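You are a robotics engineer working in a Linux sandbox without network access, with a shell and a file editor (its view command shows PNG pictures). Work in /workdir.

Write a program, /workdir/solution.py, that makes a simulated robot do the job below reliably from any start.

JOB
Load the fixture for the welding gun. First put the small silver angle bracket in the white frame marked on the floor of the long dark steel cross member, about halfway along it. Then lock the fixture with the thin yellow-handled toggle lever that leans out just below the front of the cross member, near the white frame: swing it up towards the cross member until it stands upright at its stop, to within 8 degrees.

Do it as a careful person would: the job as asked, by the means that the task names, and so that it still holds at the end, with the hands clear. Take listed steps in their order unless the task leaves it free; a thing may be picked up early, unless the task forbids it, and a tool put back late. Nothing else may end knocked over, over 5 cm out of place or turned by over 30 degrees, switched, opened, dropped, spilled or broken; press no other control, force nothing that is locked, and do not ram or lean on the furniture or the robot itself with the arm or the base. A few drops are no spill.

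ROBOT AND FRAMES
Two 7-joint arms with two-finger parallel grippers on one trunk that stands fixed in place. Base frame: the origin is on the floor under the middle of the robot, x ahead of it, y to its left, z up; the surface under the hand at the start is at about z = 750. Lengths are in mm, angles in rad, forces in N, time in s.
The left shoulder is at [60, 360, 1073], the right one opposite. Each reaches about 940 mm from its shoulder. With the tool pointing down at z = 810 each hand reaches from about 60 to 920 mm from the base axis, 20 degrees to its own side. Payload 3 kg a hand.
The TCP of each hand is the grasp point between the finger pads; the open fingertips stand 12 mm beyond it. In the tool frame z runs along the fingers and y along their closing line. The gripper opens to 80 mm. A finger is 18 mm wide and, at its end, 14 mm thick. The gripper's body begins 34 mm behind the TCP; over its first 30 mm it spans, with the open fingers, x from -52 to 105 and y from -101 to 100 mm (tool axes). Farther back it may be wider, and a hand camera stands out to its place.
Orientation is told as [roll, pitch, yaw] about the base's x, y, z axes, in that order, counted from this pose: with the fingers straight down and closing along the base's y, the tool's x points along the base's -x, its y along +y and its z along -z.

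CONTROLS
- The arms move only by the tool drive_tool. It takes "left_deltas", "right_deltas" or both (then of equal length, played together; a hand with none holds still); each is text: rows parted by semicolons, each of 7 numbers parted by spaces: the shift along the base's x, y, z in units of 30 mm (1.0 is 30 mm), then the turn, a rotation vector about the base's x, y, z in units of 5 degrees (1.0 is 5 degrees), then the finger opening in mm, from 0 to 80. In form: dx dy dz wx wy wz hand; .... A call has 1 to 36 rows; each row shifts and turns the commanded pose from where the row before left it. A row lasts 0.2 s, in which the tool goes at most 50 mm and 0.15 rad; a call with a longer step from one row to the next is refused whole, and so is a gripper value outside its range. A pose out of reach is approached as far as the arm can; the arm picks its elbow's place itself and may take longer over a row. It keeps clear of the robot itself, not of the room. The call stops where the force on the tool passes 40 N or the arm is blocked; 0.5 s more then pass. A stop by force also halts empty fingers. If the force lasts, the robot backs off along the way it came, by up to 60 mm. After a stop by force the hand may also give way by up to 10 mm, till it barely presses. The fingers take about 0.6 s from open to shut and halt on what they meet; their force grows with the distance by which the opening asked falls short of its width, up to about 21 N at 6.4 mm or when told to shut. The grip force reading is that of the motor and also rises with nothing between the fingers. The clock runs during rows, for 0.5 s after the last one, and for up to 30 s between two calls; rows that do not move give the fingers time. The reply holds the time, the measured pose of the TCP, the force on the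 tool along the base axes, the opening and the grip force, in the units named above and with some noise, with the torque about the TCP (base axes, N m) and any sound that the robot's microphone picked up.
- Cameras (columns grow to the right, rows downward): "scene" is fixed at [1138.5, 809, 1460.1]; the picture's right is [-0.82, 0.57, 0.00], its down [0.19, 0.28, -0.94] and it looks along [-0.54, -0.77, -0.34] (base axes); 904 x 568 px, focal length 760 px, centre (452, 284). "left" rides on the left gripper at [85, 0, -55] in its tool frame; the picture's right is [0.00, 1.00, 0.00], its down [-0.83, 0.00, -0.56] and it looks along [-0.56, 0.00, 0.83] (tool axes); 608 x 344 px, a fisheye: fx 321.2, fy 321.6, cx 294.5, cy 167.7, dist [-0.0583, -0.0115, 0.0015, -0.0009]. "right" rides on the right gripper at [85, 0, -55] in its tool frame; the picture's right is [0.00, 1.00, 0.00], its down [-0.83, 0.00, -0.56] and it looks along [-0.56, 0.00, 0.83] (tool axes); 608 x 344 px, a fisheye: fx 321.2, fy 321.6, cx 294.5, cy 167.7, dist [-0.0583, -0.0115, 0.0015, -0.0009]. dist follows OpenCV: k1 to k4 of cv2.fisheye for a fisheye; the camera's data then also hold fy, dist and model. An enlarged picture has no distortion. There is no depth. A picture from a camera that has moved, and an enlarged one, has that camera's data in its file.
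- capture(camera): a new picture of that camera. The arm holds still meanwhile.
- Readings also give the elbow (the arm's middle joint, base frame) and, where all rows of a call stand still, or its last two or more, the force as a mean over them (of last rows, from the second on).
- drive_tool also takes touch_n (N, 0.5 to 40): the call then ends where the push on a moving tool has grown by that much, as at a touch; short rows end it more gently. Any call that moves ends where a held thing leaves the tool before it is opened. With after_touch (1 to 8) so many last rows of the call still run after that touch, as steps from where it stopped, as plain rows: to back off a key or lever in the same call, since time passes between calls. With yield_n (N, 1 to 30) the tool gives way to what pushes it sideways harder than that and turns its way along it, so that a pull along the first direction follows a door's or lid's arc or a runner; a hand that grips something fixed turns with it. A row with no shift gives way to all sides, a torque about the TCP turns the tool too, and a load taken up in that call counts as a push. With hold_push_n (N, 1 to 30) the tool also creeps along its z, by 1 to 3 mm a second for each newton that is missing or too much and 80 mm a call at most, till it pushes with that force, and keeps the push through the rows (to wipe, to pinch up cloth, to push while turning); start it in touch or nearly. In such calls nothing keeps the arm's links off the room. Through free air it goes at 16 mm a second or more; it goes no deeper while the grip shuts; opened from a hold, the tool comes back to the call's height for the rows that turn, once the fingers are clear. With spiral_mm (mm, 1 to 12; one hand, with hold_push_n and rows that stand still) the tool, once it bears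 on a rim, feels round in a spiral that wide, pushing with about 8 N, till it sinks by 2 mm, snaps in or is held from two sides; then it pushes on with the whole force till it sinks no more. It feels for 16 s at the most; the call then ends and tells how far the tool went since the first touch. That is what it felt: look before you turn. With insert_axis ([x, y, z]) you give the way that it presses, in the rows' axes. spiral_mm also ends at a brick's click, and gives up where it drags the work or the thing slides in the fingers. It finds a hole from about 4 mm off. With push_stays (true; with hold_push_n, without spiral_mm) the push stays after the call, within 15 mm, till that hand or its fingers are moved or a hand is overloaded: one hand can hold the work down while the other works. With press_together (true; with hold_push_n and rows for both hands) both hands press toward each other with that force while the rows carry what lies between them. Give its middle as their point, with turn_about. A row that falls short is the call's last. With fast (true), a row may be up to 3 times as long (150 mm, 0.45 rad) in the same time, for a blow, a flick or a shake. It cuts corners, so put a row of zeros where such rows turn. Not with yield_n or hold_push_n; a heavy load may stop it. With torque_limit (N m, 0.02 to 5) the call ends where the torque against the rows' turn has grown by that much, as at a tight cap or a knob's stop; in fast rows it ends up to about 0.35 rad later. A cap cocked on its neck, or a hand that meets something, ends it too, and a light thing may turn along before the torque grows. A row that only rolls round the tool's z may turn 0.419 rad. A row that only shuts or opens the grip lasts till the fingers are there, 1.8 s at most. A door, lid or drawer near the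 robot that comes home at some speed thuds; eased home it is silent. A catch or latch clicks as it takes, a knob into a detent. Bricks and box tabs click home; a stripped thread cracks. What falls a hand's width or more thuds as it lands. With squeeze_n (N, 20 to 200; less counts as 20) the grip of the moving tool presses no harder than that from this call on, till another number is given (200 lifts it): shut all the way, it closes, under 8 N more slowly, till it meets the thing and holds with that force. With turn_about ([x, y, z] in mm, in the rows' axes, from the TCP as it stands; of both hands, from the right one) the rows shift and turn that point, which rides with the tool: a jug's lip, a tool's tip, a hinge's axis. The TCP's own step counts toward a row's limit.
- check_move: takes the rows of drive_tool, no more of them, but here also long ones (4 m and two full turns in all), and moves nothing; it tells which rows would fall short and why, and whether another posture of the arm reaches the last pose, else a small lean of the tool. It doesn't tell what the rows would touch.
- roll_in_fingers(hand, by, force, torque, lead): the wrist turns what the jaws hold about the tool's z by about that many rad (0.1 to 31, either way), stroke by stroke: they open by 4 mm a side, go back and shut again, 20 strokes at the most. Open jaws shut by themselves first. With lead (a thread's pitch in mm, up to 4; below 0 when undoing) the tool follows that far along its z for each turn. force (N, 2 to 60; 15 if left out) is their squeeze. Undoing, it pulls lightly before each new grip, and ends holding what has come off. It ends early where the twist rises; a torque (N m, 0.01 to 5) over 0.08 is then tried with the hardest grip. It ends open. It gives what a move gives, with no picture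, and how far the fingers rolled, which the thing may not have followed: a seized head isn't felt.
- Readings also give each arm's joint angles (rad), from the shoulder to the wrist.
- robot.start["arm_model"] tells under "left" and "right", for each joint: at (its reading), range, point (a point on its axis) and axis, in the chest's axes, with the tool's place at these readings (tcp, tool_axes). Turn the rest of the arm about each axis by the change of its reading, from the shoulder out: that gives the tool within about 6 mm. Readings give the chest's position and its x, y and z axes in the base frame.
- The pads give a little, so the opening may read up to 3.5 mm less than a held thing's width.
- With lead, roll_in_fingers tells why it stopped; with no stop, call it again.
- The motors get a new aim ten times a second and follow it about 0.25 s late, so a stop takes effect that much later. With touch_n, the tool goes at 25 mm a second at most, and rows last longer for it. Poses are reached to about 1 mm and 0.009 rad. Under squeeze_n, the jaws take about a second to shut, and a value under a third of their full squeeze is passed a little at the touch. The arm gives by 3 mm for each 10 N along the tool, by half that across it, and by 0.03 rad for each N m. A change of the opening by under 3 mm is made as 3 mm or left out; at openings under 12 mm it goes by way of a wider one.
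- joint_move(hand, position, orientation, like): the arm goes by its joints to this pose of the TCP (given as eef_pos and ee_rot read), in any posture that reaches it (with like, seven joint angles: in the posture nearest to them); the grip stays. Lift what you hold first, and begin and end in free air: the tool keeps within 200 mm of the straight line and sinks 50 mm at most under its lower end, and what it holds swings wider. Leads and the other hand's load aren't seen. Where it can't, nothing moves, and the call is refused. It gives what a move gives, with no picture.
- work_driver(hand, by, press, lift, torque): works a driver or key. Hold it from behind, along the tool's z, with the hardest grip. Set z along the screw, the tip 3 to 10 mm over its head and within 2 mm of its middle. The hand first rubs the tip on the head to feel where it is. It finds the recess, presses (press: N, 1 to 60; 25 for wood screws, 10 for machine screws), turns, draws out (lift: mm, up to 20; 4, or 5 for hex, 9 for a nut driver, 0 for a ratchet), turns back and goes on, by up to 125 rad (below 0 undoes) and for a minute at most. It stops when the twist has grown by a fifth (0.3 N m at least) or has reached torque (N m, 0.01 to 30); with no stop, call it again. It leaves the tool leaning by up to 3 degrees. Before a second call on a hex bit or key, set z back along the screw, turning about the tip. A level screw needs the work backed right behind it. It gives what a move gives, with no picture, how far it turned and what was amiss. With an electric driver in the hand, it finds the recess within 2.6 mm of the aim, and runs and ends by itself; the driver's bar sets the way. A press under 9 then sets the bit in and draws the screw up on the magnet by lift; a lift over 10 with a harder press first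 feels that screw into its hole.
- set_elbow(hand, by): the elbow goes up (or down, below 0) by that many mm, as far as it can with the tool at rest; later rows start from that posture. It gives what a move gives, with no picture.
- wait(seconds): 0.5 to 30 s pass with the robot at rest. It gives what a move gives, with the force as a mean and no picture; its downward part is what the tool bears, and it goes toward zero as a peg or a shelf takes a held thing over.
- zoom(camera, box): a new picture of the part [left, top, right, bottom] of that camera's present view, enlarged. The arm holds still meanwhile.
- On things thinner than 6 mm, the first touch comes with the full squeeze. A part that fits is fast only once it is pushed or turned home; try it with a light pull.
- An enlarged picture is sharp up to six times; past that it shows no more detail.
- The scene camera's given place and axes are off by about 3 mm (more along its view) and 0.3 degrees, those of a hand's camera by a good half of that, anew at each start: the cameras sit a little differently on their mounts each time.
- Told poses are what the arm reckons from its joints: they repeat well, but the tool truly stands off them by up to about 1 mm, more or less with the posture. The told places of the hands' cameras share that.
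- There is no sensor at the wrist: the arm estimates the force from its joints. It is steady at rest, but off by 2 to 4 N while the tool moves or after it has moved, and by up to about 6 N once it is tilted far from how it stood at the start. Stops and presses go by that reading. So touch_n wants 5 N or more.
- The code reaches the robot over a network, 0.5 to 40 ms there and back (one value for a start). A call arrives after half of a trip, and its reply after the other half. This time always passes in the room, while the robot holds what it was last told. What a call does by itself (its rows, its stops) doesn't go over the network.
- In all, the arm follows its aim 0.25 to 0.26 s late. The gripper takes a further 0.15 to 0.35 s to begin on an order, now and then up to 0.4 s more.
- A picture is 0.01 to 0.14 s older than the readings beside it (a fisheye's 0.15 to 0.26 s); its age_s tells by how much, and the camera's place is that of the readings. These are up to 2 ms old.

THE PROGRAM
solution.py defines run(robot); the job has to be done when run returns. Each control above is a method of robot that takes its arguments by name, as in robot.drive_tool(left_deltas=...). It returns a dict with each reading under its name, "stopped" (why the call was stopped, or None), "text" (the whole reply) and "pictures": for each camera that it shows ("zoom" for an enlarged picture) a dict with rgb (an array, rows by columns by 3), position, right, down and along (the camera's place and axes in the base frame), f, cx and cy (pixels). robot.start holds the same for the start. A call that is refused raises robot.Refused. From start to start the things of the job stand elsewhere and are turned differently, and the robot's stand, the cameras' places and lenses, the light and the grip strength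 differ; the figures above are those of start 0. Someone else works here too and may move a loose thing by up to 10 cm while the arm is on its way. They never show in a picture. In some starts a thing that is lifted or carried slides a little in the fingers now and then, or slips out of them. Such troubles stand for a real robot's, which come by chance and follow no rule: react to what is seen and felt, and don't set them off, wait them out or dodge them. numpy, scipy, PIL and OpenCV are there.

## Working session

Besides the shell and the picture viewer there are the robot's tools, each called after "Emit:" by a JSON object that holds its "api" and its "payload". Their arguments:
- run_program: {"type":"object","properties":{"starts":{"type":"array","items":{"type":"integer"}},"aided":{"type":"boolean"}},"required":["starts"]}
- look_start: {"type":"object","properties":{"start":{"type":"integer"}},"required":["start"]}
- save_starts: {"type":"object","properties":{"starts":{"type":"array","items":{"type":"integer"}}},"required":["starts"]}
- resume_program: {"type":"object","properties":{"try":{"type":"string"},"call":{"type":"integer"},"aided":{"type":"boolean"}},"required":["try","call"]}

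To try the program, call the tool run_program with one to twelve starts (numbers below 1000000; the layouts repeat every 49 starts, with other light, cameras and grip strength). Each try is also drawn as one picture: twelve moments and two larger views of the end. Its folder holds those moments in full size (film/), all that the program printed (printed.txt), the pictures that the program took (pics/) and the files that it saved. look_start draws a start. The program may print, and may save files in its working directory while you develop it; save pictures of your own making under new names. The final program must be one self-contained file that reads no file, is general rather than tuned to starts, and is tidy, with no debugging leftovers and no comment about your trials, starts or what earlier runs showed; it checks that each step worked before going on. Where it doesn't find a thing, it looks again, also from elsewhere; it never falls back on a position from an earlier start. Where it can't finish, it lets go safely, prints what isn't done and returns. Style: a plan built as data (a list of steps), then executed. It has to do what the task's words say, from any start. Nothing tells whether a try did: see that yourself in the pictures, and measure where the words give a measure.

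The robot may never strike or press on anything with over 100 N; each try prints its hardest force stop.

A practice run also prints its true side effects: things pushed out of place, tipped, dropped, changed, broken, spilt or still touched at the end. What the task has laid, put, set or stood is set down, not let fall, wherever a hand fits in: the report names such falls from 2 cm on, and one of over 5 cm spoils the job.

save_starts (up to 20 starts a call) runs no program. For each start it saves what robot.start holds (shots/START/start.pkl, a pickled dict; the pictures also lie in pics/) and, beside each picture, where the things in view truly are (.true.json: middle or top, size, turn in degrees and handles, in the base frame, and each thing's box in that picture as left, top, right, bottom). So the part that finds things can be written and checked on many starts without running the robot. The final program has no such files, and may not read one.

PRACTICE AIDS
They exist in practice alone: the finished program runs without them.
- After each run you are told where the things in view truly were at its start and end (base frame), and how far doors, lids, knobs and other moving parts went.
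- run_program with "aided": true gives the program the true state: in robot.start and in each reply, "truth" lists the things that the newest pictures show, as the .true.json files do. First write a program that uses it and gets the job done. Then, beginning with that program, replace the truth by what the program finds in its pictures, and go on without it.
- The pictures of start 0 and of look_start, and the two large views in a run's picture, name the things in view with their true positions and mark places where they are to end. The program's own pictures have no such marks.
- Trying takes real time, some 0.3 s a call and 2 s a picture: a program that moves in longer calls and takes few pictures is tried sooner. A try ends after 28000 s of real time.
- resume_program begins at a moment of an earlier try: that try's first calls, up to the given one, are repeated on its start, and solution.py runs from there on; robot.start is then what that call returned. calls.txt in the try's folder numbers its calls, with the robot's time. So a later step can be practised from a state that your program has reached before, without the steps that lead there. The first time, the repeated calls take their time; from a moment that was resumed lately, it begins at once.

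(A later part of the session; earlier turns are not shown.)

View /workdir/v/a.png

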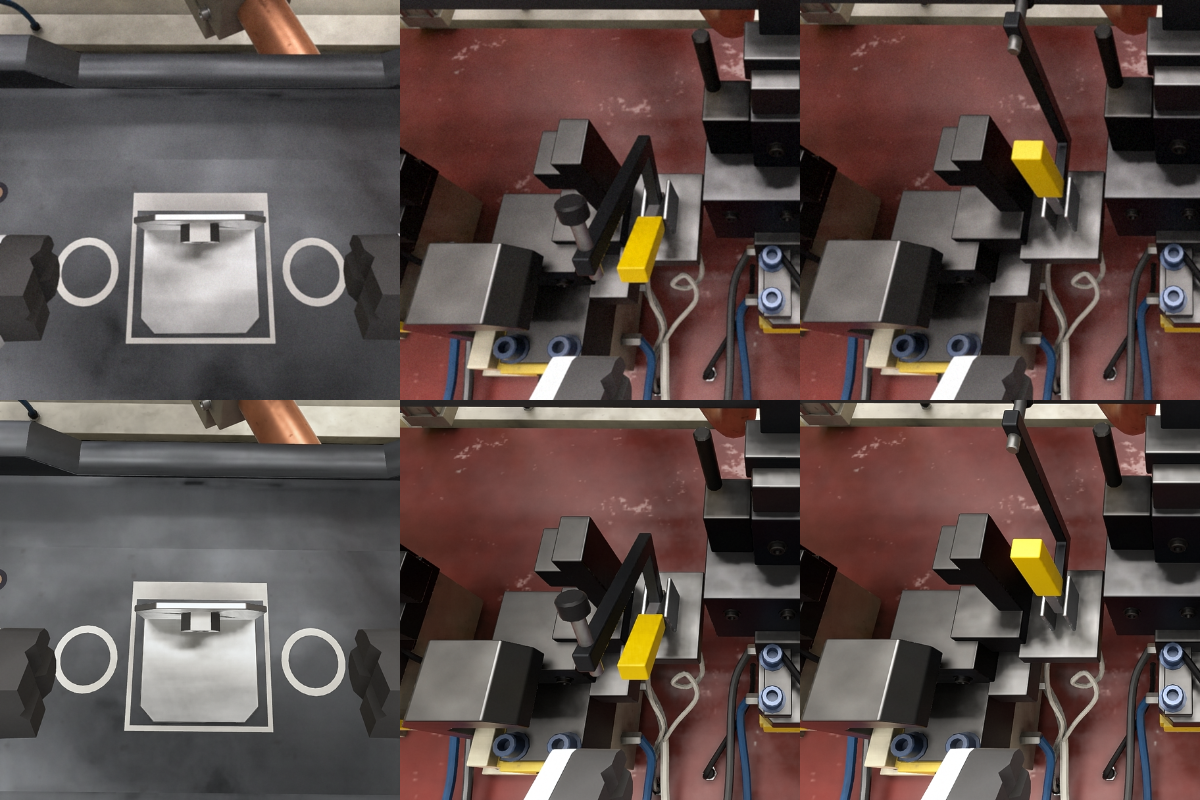

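Emit:
{"api": "run_program", "payload": {"starts": [1967,2034,2079,2155,2174,2228,2257,2307,2369,2437,2475,2506], "aided": false}}

```text
start 1967: the program ran to its end; ended at 453 s after 281 calls; force stops 0; side effects: none; picture: runs/034_start1967/film.png
truly, at the start (base frame, mm): reinforcing bracket middle [251.0, 300.0, 775.0], turned -90.0 degrees; white frame in the cross member top [970.0, 420.0, 1043.0], turned -90.0 degrees; yellow toggle lever middle [779.0, 316.0, 992.0], turned to 60.0 degrees (shut 0.0, open 60.0)
truly, at the end (base frame, mm): reinforcing bracket middle [970.0, 419.0, 1065.0], turned -90.0 degrees; white frame in the cross member top [970.0, 420.0, 1043.0], turned -90.0 degrees; yellow toggle lever middle [826.0, 316.0, 993.0], turned to -0.1 degrees (shut 0.0, open 60.0); worn electrode cap middle [530.0, 265.0, 761.0], turned -90.0 degrees; steel cross member middle [970.0, 400.0, 1070.0], turned -90.0 degrees; worn electrode cap middle [550.0, 220.0, 761.0], turned -90.0 degrees; worn electrode cap middle [530.0, 175.0, 761.0], turned -90.0 degrees
truly, parts that move: yellow toggle lever turns from 0 (shut) to 60 (open) degrees: 60 at the start, -0.1 to 60 on the way, -0.1 at the end; inner right clamp arm turns from -3 (shut) to 100 (open) degrees: -0.4 at the start, -0.4 to -0.4 on the way, -0.4 at the end; white jaw button slides from 0 (shut) to 4 (open) mm: -0 at the start, -0 to -0 on the way, -0 at the end; green weld button slides from 0 (shut) to 4 (open) mm: -0 at the start, -0 to -0 on the way, -0 at the end; clamp switch turns from 0 (shut) to 60 (open) degrees: 0 at the start, 0 to 0 on the way, 0 at the end; blue reset button slides from 0 (shut) to 4 (open) mm: -0 at the start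, -0 to -0 on the way, -0 at the end; weld switch turns from 0 (shut) to 60 (open) degrees: 0 at the start, 0 to 0 on the way, 0 at the end; zero count button slides from 0 (shut) to 4 (open) mm: -0 at the start, -0 to -0 on the way, -0 at the end
Could not pick up the bracket: the bracket slipped in or out of the fingers
Could not pick up the bracket: the bracket slipped in or out of the fingers
Could not carry the bracket to the cross member: stopped in row 3 (left hand): the held thing left the tool; the commanded pose is now the measured one
Could not set the bracket in the white frame: the bracket slipped in or out of the fingers
Could not set the bracket in the white frame: the bracket slipped in or out of the fingers
The bracket is in the white frame and the lever is locked.

start 2034: the program ran to its end; ended at 939 s after 553 calls; force stops 0; side effects: none; picture: runs/034_start2034/film.png
truly, at the start (base frame, mm): reinforcing bracket middle [274.0, -300.0, 775.0], turned -90.0 degrees; white frame in the cross member top [970.0, -180.0, 1043.0], turned -90.0 degrees; yellow toggle lever middle [779.0, -284.0, 992.0], turned to 60.0 degrees (shut 0.0, open 60.0)
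truly, at the end (base frame, mm): reinforcing bracket middle [967.0, -180.0, 1065.0], turned -90.0 degrees; white frame in the cross member top [970.0, -180.0, 1043.0], turned -90.0 degrees; yellow toggle lever middle [826.0, -284.0, 993.0], turned to -0.1 degrees (shut 0.0, open 60.0); steel cross member middle [970.0, -200.0, 1070.0], turned -90.0 degrees
truly, parts that move: yellow toggle lever turns from 0 (shut) to 60 (open) degrees: 60 at the start, -0.1 to 60 on the way, -0.1 at the end; outer left clamp arm turns from -3 (shut) to 100 (open) degrees: -0.4 at the start, -0.4 to -0.4 on the way, -0.4 at the end; inner left clamp arm turns from -3 (shut) to 100 (open) degrees: -0.4 at the start, -0.4 to -0.4 on the way, -0.4 at the end; inner right clamp arm turns from -3 (shut) to 100 (open) degrees: -0.4 at the start, -0.4 to -0.4 on the way, -0.4 at the end; upper electrode arm turns from -11 (shut) to 4 (open) degrees: 0 at the start, 0 to 0 on the way, 0 at the end
Could not pick up the bracket: the bracket slipped in or out of the fingers
Could not carry the bracket to the cross member: the bracket slipped in or out of the fingers
Could not pick up the bracket: the bracket slipped in or out of the fingers
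Could not pick up the bracket: the bracket slipped in or out of the fingers
Could not pick up the bracket: the bracket slipped in or out of the fingers
Could not pick up the bracket: the bracket slipped in or out of the fingers
Could not carry the bracket to the cross member: the bracket slipped in or out of the fingers
Could not carry the bracket to the cross member: stopped in row 5 (right hand): the held thing left the tool; the commanded pose is now the measured one
The bracket is in the white frame and the lever is locked.

start 2079: the program ran to its end; ended at 116 s after 72 calls; force stops 0; side effects: none; picture: runs/034_start2079/film.png
truly, at the start (base frame, mm): reinforcing bracket middle [320.0, 12.0, 775.0], turned -90.0 degrees; white frame in the cross member top [970.0, 320.0, 1043.0], turned -90.0 degrees; yellow toggle lever middle [779.0, 216.0, 992.0], turned to 60.0 degrees (shut 0.0, open 60.0)
truly, at the end (base frame, mm): reinforcing bracket middle [968.0, 321.0, 1065.0], turned -90.0 degrees; white frame in the cross member top [970.0, 320.0, 1043.0], turned -90.0 degrees; yellow toggle lever middle [826.0, 216.0, 993.0], turned to -0.1 degrees (shut 0.0, open 60.0); worn electrode cap middle [530.0, 165.0, 761.0], turned -90.0 degrees; steel cross member middle [970.0, 300.0, 1070.0], turned -90.0 degrees; worn electrode cap middle [550.0, 120.0, 761.0], turned -90.0 degrees
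truly, parts that move: yellow toggle lever turns from 0 (shut) to 60 (open) degrees: 60 at the start, -0.1 to 60 on the way, -0.1 at the end; clamp switch turns from 0 (shut) to 60 (open) degrees: 0 at the start, 0 to 0 on the way, 0 at the end; blue reset button slides from 0 (shut) to 4 (open) mm: -0 at the start, -0 to -0 on the way, -0 at the end; weld switch turns from 0 (shut) to 60 (open) degrees: 0 at the start, 0 to 0 on the way, 0 at the end; zero count button slides from 0 (shut) to 4 (open) mm: -0 at the start, -0 to -0 on the way, -0 at the end; program dial turns from 0 (shut) to 90 (open) degrees: 0 at the start, 0 to 0 on the way, 0 at the end; inner left clamp arm turns from -3 (shut) to 100 (open) degrees: -0.4 at the start, -0.4 to -0.4 on the way, -0.4 at the end; upper electrode arm turns from -11 (shut) to 4 (open) degrees: 0 at the start, 0 to 0 on the way, 0 at the end
The bracket is in the white frame and the lever is locked.

start 2155: the program ran to its end; ended at 110 s after 67 calls; force stops 0; side effects: none; picture: runs/034_start2155/film.png
truly, at the start (base frame, mm): reinforcing bracket middle [320.0, -53.0, 775.0], turned -90.0 degrees; white frame in the cross member top [970.0, 220.0, 1043.0], turned -90.0 degrees; yellow toggle lever middle [779.0, 116.0, 992.0], turned to 60.0 degrees (shut 0.0, open 60.0)
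truly, at the end (base frame, mm): reinforcing bracket middle [969.0, 219.0, 1065.0], turned -90.0 degrees; white frame in the cross member top [970.0, 220.0, 1043.0], turned -90.0 degrees; yellow toggle lever middle [826.0, 116.0, 993.0], turned to -0.1 degrees (shut 0.0, open 60.0); steel cross member middle [970.0, 200.0, 1070.0], turned -90.0 degrees; worn electrode cap middle [530.0, 65.0, 761.0], turned -90.0 degrees; worn electrode cap middle [550.0, 20.0, 761.0], turned -90.0 degrees
truly, parts that move: yellow toggle lever turns from 0 (shut) to 60 (open) degrees: 60 at the start, -0.1 to 60 on the way, -0.1 at the end; green weld button slides from 0 (shut) to 4 (open) mm: -0 at the start, -0 to -0 on the way, -0 at the end; white jaw button slides from 0 (shut) to 4 (open) mm: -0 at the start, -0 to -0 on the way, -0 at the end; inner left clamp arm turns from -3 (shut) to 100 (open) degrees: -0.4 at the start, -0.4 to -0.4 on the way, -0.4 at the end; clamp switch turns from 0 (shut) to 60 (open) degrees: 0 at the start, 0 to 0 on the way, 0 at the end; blue reset button slides from 0 (shut) to 4 (open) mm: -0 at the start, -0 to -0 on the way, -0 at the end; weld switch turns from 0 (shut) to 60 (open) degrees: 0 at the start, 0 to 0 on the way, 0 at the end; zero count button slides from 0 (shut) to 4 (open) mm: -0 at the start, -0 to -0 on the way, -0 at the end
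The bracket is in the white frame and the lever is locked.

start 2174: the program ran to its end; ended at 513 s after 312 calls; force stops 0; side effects: none; picture: runs/034_start2174/film.png
truly, at the start (base frame, mm): reinforcing bracket middle [354.0, 100.0, 775.0], turned -90.0 degrees; white frame in the cross member top [970.0, 220.0, 1043.0], turned -90.0 degrees; yellow toggle lever middle [779.0, 116.0, 992.0], turned to 60.0 degrees (shut 0.0, open 60.0)
truly, at the end (base frame, mm): reinforcing bracket middle [970.0, 219.0, 1065.0], turned -90.0 degrees; white frame in the cross member top [970.0, 220.0, 1043.0], turned -90.0 degrees; yellow toggle lever middle [826.0, 116.0, 993.0], turned to -0.1 degrees (shut 0.0, open 60.0); steel cross member middle [970.0, 200.0, 1070.0], turned -90.0 degrees; worn electrode cap middle [530.0, 65.0, 761.0], turned -90.0 degrees; worn electrode cap middle [550.0, 20.0, 761.0], turned -90.0 degrees
truly, parts that move: yellow toggle lever turns from 0 (shut) to 60 (open) degrees: 60 at the start, -0.1 to 60 on the way, -0.1 at the end; green weld button slides from 0 (shut) to 4 (open) mm: -0 at the start, -0 to -0 on the way, -0 at the end; white jaw button slides from 0 (shut) to 4 (open) mm: -0 at the start, -0 to -0 on the way, -0 at the end; inner left clamp arm turns from -3 (shut) to 100 (open) degrees: -0.4 at the start, -0.4 to -0.4 on the way, -0.4 at the end; clamp switch turns from 0 (shut) to 60 (open) degrees: 0 at the start, 0 to 0 on the way, 0 at the end; blue reset button slides from 0 (shut) to 4 (open) mm: -0 at the start, -0 to -0 on the way, -0 at the end; upper electrode arm turns from -11 (shut) to 4 (open) degrees: 0 at the start, 0 to 0 on the way, 0 at the end; inner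 right clamp arm turns from -3 (shut) to 100 (open) degrees: -0.4 at the start, -0.4 to -0.4 on the way, -0.4 at the end
Could not pick up the bracket: the bracket is not where it was
Could not pick up the bracket: the bracket slipped in or out of the fingers
Could not pick up the bracket: the bracket slipped in or out of the fingers
Could not pick up the bracket: the bracket slipped in or out of the fingers
Could not pick up the bracket: the bracket slipped in or out of the fingers
Could not pick up the bracket: the bracket slipped in or out of the fingers
Could not pick up the bracket: the bracket slipped in or out of the fingers
Could not pick up the bracket: the bracket slipped in or out of the fingers
The bracket is in the white frame and the lever is locked.

start 2228: the program ran to its end; ended at 107 s after 67 calls; force stops 0; side effects: none; picture: runs/034_start2228/film.png
truly, at the start (base frame, mm): reinforcing bracket middle [320.0, -53.0, 775.0], turned -90.0 degrees; white frame in the cross member top [970.0, 170.0, 1043.0], turned -90.0 degrees; yellow toggle lever middle [779.0, 66.0, 992.0], turned to 60.0 degrees (shut 0.0, open 60.0)
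truly, at the end (base frame, mm): reinforcing bracket middle [968.0, 169.0, 1065.0], turned -90.0 degrees; white frame in the cross member top [970.0, 170.0, 1043.0], turned -90.0 degrees; yellow toggle lever middle [826.0, 66.0, 993.0], turned to -0.1 degrees (shut 0.0, open 60.0); steel cross member middle [970.0, 150.0, 1070.0], turned -90.0 degrees; worn electrode cap middle [530.0, 15.0, 761.0], turned -90.0 degrees
truly, parts that move: yellow toggle lever turns from 0 (shut) to 60 (open) degrees: 60 at the start, -0.1 to 60 on the way, -0.1 at the end; green weld button slides from 0 (shut) to 4 (open) mm: -0 at the start, -0 to -0 on the way, -0 at the end; white jaw button slides from 0 (shut) to 4 (open) mm: -0 at the start, -0 to -0 on the way, -0 at the end; inner left clamp arm turns from -3 (shut) to 100 (open) degrees: -0.4 at the start, -0.4 to -0.4 on the way, -0.4 at the end; clamp switch turns from 0 (shut) to 60 (open) degrees: 0 at the start, 0 to 0 on the way, 0 at the end; blue reset button slides from 0 (shut) to 4 (open) mm: -0 at the start, -0 to -0 on the way, -0 at the end; upper electrode arm turns from -11 (shut) to 4 (open) degrees: 0 at the start, 0 to 0 on the way, 0 at the end; inner right clamp arm turns from -3 (shut) to 100 (open) degrees: -0.4 at the start, -0.4 to -0.4 on the way, -0.4 at the end
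The bracket is in the white frame and the lever is locked.

start 2257: the program ran to its end; ended at 243 s after 153 calls; force stops 0; side effects: none; picture: runs/034_start2257/film.png
truly, at the start (base frame, mm): reinforcing bracket middle [320.0, 13.0, 775.0], turned -90.0 degrees; white frame in the cross member top [970.0, 270.0, 1043.0], turned -90.0 degrees; yellow toggle lever middle [779.0, 166.0, 992.0], turned to 60.0 degrees (shut 0.0, open 60.0)
truly, at the end (base frame, mm): reinforcing bracket middle [970.0, 270.0, 1065.0], turned -90.0 degrees; white frame in the cross member top [970.0, 270.0, 1043.0], turned -90.0 degrees; yellow toggle lever middle [826.0, 166.0, 993.0], turned to -0.1 degrees (shut 0.0, open 60.0); steel cross member middle [970.0, 250.0, 1070.0], turned -90.0 degrees; worn electrode cap middle [530.0, 115.0, 761.0], turned -90.0 degrees; worn electrode cap middle [550.0, 70.0, 761.0], turned -90.0 degrees
truly, parts that move: yellow toggle lever turns from 0 (shut) to 60 (open) degrees: 60 at the start, -0.1 to 60 on the way, -0.1 at the end; green weld button slides from 0 (shut) to 4 (open) mm: -0 at the start, -0 to -0 on the way, -0 at the end; white jaw button slides from 0 (shut) to 4 (open) mm: -0 at the start, -0 to -0 on the way, -0 at the end; clamp switch turns from 0 (shut) to 60 (open) degrees: 0 at the start, 0 to 0 on the way, 0 at the end; blue reset button slides from 0 (shut) to 4 (open) mm: -0 at the start, -0 to -0 on the way, -0 at the end; weld switch turns from 0 (shut) to 60 (open) degrees: 0 at the start, 0 to 0 on the way, 0 at the end; zero count button slides from 0 (shut) to 4 (open) mm: -0 at the start, -0 to -0 on the way, -0 at the end; inner left clamp arm turns from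 -3 (shut) to 100 (open) degrees: -0.4 at the start, -0.4 to -0.4 on the way, -0.4 at the end
Could not pick up the bracket: the bracket slipped in or out of the fingers
Could not pick up the bracket: the bracket slipped in or out of the fingers
Could not pick up the bracket: the bracket slipped in or out of the fingers
The bracket is in the white frame and the lever is locked.

start 2307: the program ran to its end; ended at 111 s after 68 calls; force stops 1, the hardest at 40 N; side effects: none; picture: runs/034_start2307/film.png
truly, at the start (base frame, mm): reinforcing bracket middle [320.0, 193.0, 775.0], turned -90.0 degrees; white frame in the cross member top [970.0, 270.0, 1043.0], turned -90.0 degrees; yellow toggle lever middle [779.0, 166.0, 992.0], turned to 60.0 degrees (shut 0.0, open 60.0)
truly, at the end (base frame, mm): reinforcing bracket middle [970.0, 270.0, 1065.0], turned -90.0 degrees; white frame in the cross member top [970.0, 270.0, 1043.0], turned -90.0 degrees; yellow toggle lever middle [826.0, 166.0, 993.0], turned to -0.1 degrees (shut 0.0, open 60.0); steel cross member middle [970.0, 250.0, 1070.0], turned -90.0 degrees; worn electrode cap middle [530.0, 115.0, 761.0], turned -90.0 degrees; worn electrode cap middle [550.0, 70.0, 761.0], turned -90.0 degrees
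truly, parts that move: yellow toggle lever turns from 0 (shut) to 60 (open) degrees: 60 at the start, -0.1 to 60 on the way, -0.1 at the end; inner left clamp arm turns from -3 (shut) to 100 (open) degrees: -0.4 at the start, -0.4 to -0.4 on the way, -0.4 at the end; upper electrode arm turns from -11 (shut) to 4 (open) degrees: 0 at the start, 0 to 0 on the way, 0 at the end; inner right clamp arm turns from -3 (shut) to 100 (open) degrees: -0.4 at the start, -0.4 to -0.4 on the way, -0.4 at the end; outer left clamp arm turns from -3 (shut) to 100 (open) degrees: -0.4 at the start, -0.4 to -0.4 on the way, -0.4 at the end
The bracket is in the white frame and the lever is locked.

start 2369: the program ran to its end; ended at 113 s after 68 calls; force stops 0; side effects: none; picture: runs/034_start2369/film.png
truly, at the start (base frame, mm): reinforcing bracket middle [320.0, 292.0, 775.0], turned -90.0 degrees; white frame in the cross member top [970.0, 320.0, 1043.0], turned -90.0 degrees; yellow toggle lever middle [779.0, 216.0, 992.0], turned to 60.0 degrees (shut 0.0, open 60.0)
truly, at the end (base frame, mm): reinforcing bracket middle [971.0, 319.0, 1065.0], turned -90.0 degrees; white frame in the cross member top [970.0, 320.0, 1043.0], turned -90.0 degrees; yellow toggle lever middle [826.0, 216.0, 993.0], turned to -0.1 degrees (shut 0.0, open 60.0); steel cross member middle [970.0, 300.0, 1070.0], turned -90.0 degrees; worn electrode cap middle [530.0, 165.0, 761.0], turned -90.0 degrees; worn electrode cap middle [550.0, 120.0, 761.0], turned -90.0 degrees
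truly, parts that move: yellow toggle lever turns from 0 (shut) to 60 (open) degrees: 60 at the start, -0.1 to 60 on the way, -0.1 at the end; green weld button slides from 0 (shut) to 4 (open) mm: -0 at the start, -0 to -0 on the way, -0 at the end; white jaw button slides from 0 (shut) to 4 (open) mm: -0 at the start, -0 to -0 on the way, -0 at the end; inner left clamp arm turns from -3 (shut) to 100 (open) degrees: -0.4 at the start, -0.4 to -0.4 on the way, -0.4 at the end; upper electrode arm turns from -11 (shut) to 4 (open) degrees: 0 at the start, 0 to 0 on the way, 0 at the end; inner right clamp arm turns from -3 (shut) to 100 (open) degrees: -0.4 at the start, -0.4 to -0.4 on the way, -0.4 at the end; outer left clamp arm turns from -3 (shut) to 100 (open) degrees: -0.4 at the start, -0.4 to -0.4 on the way, -0.4 at the end
The bracket is in the white frame and the lever is locked.

start 2437: the program ran to its end; ended at 147 s after 88 calls; force stops 0; side effects: none; picture: runs/034_start2437/film.png
truly, at the start (base frame, mm): reinforcing bracket middle [320.0, 269.0, 775.0], turned -90.0 degrees; white frame in the cross member top [970.0, 420.0, 1043.0], turned -90.0 degrees; yellow toggle lever middle [779.0, 316.0, 992.0], turned to 60.0 degrees (shut 0.0, open 60.0)
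truly, at the end (base frame, mm): reinforcing bracket middle [970.0, 420.0, 1065.0], turned -90.0 degrees; yellow toggle lever middle [826.0, 316.0, 993.0], turned to -0.1 degrees (shut 0.0, open 60.0); worn electrode cap middle [530.0, 265.0, 761.0], turned -90.0 degrees; steel cross member middle [970.0, 400.0, 1070.0], turned -90.0 degrees; worn electrode cap middle [550.0, 220.0, 761.0], turned -90.0 degrees
truly, parts that move: yellow toggle lever turns from 0 (shut) to 60 (open) degrees: 60 at the start, -0.1 to 60 on the way, -0.1 at the end; inner right clamp arm turns from -3 (shut) to 100 (open) degrees: -0.4 at the start, -0.4 to -0.4 on the way, -0.4 at the end; clamp switch turns from 0 (shut) to 60 (open) degrees: 0 at the start, 0 to 0 on the way, 0 at the end; blue reset button slides from 0 (shut) to 4 (open) mm: -0 at the start, -0 to -0 on the way, -0 at the end; inner left clamp arm turns from -3 (shut) to 100 (open) degrees: -0.4 at the start, -0.4 to -0.4 on the way, -0.4 at the end; upper electrode arm turns from -11 (shut) to 4 (open) degrees: 0 at the start, 0 to 0 on the way, 0 at the end; outer left clamp arm turns from -3 (shut) to 100 (open) degrees: -0.4 at the start, -0.4 to -0.4 on the way, -0.4 at the end
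Could not pick up the bracket: the bracket is not where it was
The bracket is in the white frame and the lever is locked.

start 2475: the program ran to its end; ended at 179 s after 116 calls; force stops 0; side effects: none; picture: runs/034_start2475/film.png
truly, at the start (base frame, mm): reinforcing bracket middle [274.0, -300.0, 775.0], turned -90.0 degrees; white frame in the cross member top [970.0, -180.0, 1043.0], turned -90.0 degrees; yellow toggle lever middle [779.0, -284.0, 992.0], turned to 60.0 degrees (shut 0.0, open 60.0)
truly, at the end (base frame, mm): reinforcing bracket middle [970.0, -179.0, 1065.0], turned -90.0 degrees; white frame in the cross member top [970.0, -180.0, 1043.0], turned -90.0 degrees; yellow toggle lever middle [826.0, -284.0, 993.0], turned to -0.1 degrees (shut 0.0, open 60.0); steel cross member middle [970.0, -200.0, 1070.0], turned -90.0 degrees
truly, parts that move: yellow toggle lever turns from 0 (shut) to 60 (open) degrees: 60 at the start, -0.1 to 60 on the way, -0.1 at the end; outer left clamp arm turns from -3 (shut) to 100 (open) degrees: -0.4 at the start, -0.4 to -0.4 on the way, -0.4 at the end; inner left clamp arm turns from -3 (shut) to 100 (open) degrees: -0.4 at the start, -0.4 to -0.4 on the way, -0.4 at the end; inner right clamp arm turns from -3 (shut) to 100 (open) degrees: -0.4 at the start, -0.4 to -0.4 on the way, -0.4 at the end; upper electrode arm turns from -11 (shut) to 4 (open) degrees: 0 at the start, 0 to 0 on the way, 0 at the end
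The bracket is in the white frame and the lever is locked.

start 2506: the program ran to its end; ended at 237 s after 165 calls; force stops 0; side effects: none; picture: runs/034_start2506/film.png
truly, at the start (base frame, mm): reinforcing bracket middle [251.0, 300.0, 775.0], turned -90.0 degrees; white frame in the cross member top [970.0, 420.0, 1043.0], turned -90.0 degrees; yellow toggle lever middle [779.0, 316.0, 992.0], turned to 60.0 degrees (shut 0.0, open 60.0)
truly, at the end (base frame, mm): reinforcing bracket middle [968.0, 421.0, 1065.0], turned -90.0 degrees; white frame in the cross member top [970.0, 420.0, 1043.0], turned -90.0 degrees; yellow toggle lever middle [826.0, 316.0, 993.0], turned to -0.1 degrees (shut 0.0, open 60.0); worn electrode cap middle [530.0, 265.0, 761.0], turned -90.0 degrees; steel cross member middle [970.0, 400.0, 1070.0], turned -90.0 degrees; worn electrode cap middle [550.0, 220.0, 761.0], turned -90.0 degrees
truly, parts that move: yellow toggle lever turns from 0 (shut) to 60 (open) degrees: 60 at the start, -0.1 to 60 on the way, -0.1 at the end; inner right clamp arm turns from -3 (shut) to 100 (open) degrees: -0.4 at the start, -0.4 to -0.4 on the way, -0.4 at the end; green weld button slides from 0 (shut) to 4 (open) mm: -0 at the start, -0 to -0 on the way, -0 at the end; clamp switch turns from 0 (shut) to 60 (open) degrees: 0 at the start, 0 to 0 on the way, 0 at the end; blue reset button slides from 0 (shut) to 4 (open) mm: -0 at the start, -0 to -0 on the way, -0 at the end; weld switch turns from 0 (shut) to 60 (open) degrees: 0 at the start, 0 to 0 on the way, 0 at the end; zero count button slides from 0 (shut) to 4 (open) mm: -0 at the start, -0 to -0 on the way, -0 at the end; program dial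 turns from 0 (shut) to 90 (open) degrees: 0 at the start, 0 to 0 on the way, 0 at the end
Could not pick up the bracket: the bracket is not where it was
The bracket is in the white frame and the lever is locked.
```

```bash
cd /workdir && ls runs/034_start2307; sed -n 44,70p runs/034_start2307/calls.txt | tr '\n' ';'; echo; sed -n 46,70p runs/034_start2369/calls.txt | tr '\n' ';'; echo; diff <(cut -d' ' -f4 runs/034_start2307/calls.txt) <(cut -d' ' -f4 runs/034_start2228/calls.txt); cat runs/034_start2307/printed.txt
```

```text
calls.txt
film
film.png
pics
printed.txt
solution.py
44 75.5 s drive_tool;45 77.4 s drive_tool;46 77.4 s zoom;47 77.7 s check_move;48 80.5 s drive_tool;49 80.5 s zoom;50 82.4 s drive_tool;51 82.4 s zoom;52 83.7 s check_move;53 86.4 s drive_tool;54 89.1 s drive_tool;55 91.2 s drive_tool;56 92.7 s drive_tool;57 94.2 s drive_tool;58 95.7 s drive_tool;59 97.3 s drive_tool;60 99.4 s drive_tool;61 102.1 s drive_tool;62 102.1 s check_move;63 103.8 s drive_tool;64 103.8 s zoom;65 105.8 s drive_tool;66 105.8 s zoom;67 108.5 s drive_tool;68 110.6 s drive_tool;
46 76.2 s zoom;47 76.6 s check_move;48 79.5 s drive_tool;49 79.5 s zoom;50 81.5 s drive_tool;51 81.5 s zoom;52 82.8 s check_move;53 85.5 s drive_tool;54 90.8 s drive_tool;55 92.9 s drive_tool;56 94.4 s drive_tool;57 95.9 s drive_tool;58 97.4 s drive_tool;59 99.1 s drive_tool;60 101.2 s drive_tool;61 103.9 s drive_tool;62 103.9 s check_move;63 105.9 s drive_tool;64 105.9 s zoom;65 107.9 s drive_tool;66 107.9 s zoom;67 110.9 s drive_tool;68 112.8 s drive_tool;
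20d19
< check_move
The bracket is in the white frame and the lever is locked.
```

View /workdir/runs/034_start1967/film.png

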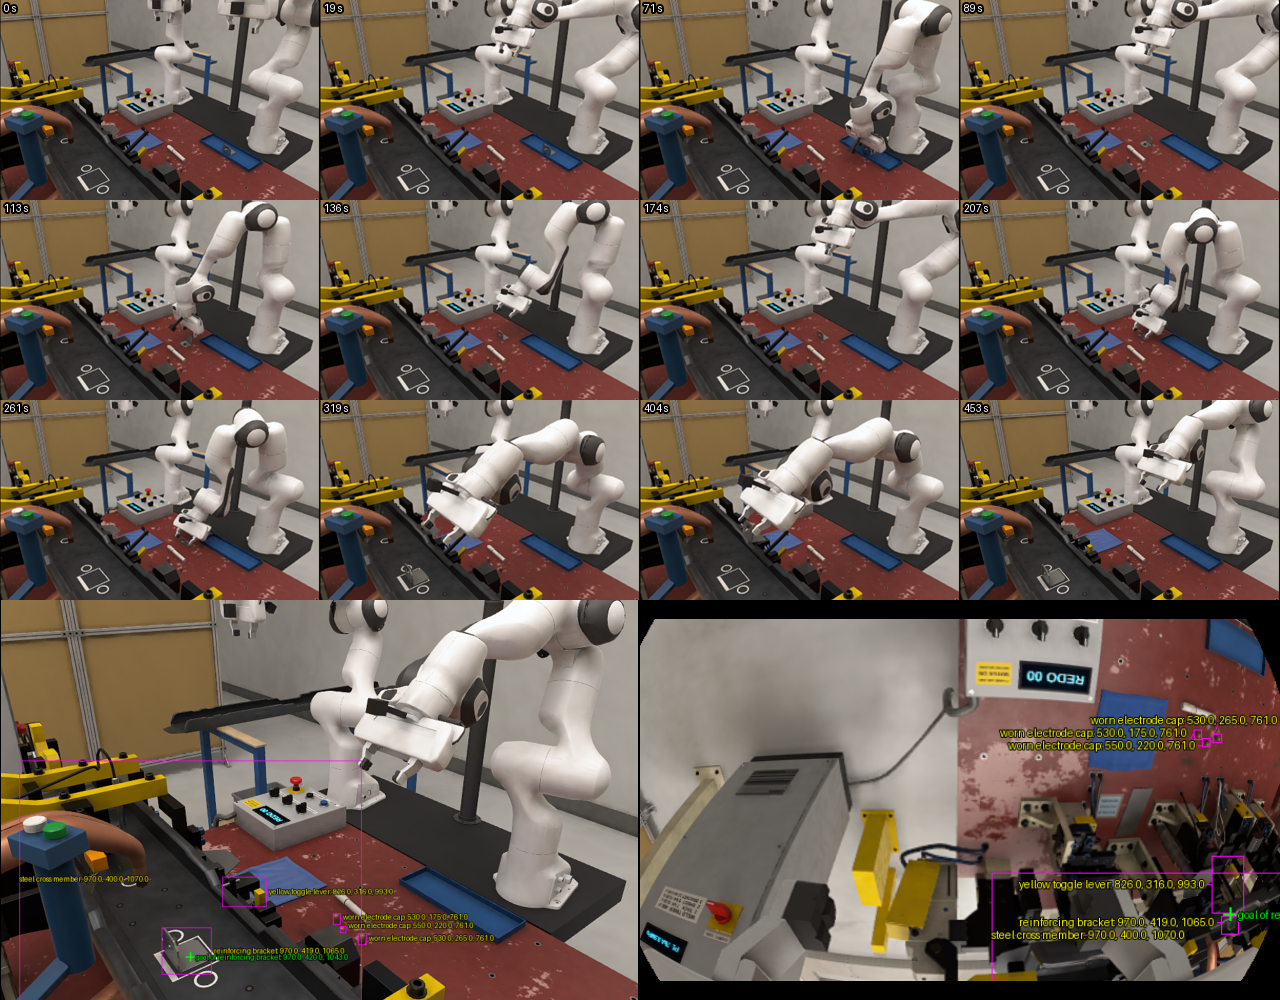

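```bash
cd /workdir && ls runs/034_start2155/film | head -30; python - <<'E'
import cv2,glob,numpy as np
ims=[]
for r in ('034_start2155','034_start2228','034_start2079','033_start769','033_start1171','028_start620','028_start167','034_start2257','028_start217'):
    im=cv2.imread('runs/%s/film.png'%r)[600:800,780:1180].copy(); cv2.putText(im,r,(5,190),0,.6,(0,255,0),2); ims.append(im)
cv2.imwrite('v/a.png',np.vstack([np.hstack(ims[i:i+3]) for i in (0,3,6)]))
E
```

```text
00_0s.png
01_14s.png
02_20s.png
03_31s.png
04_44s.png
05_49s.png
06_63s.png
07_69s.png
08_81s.png
09_93s.png
10_99s.png
11_110s.png
```

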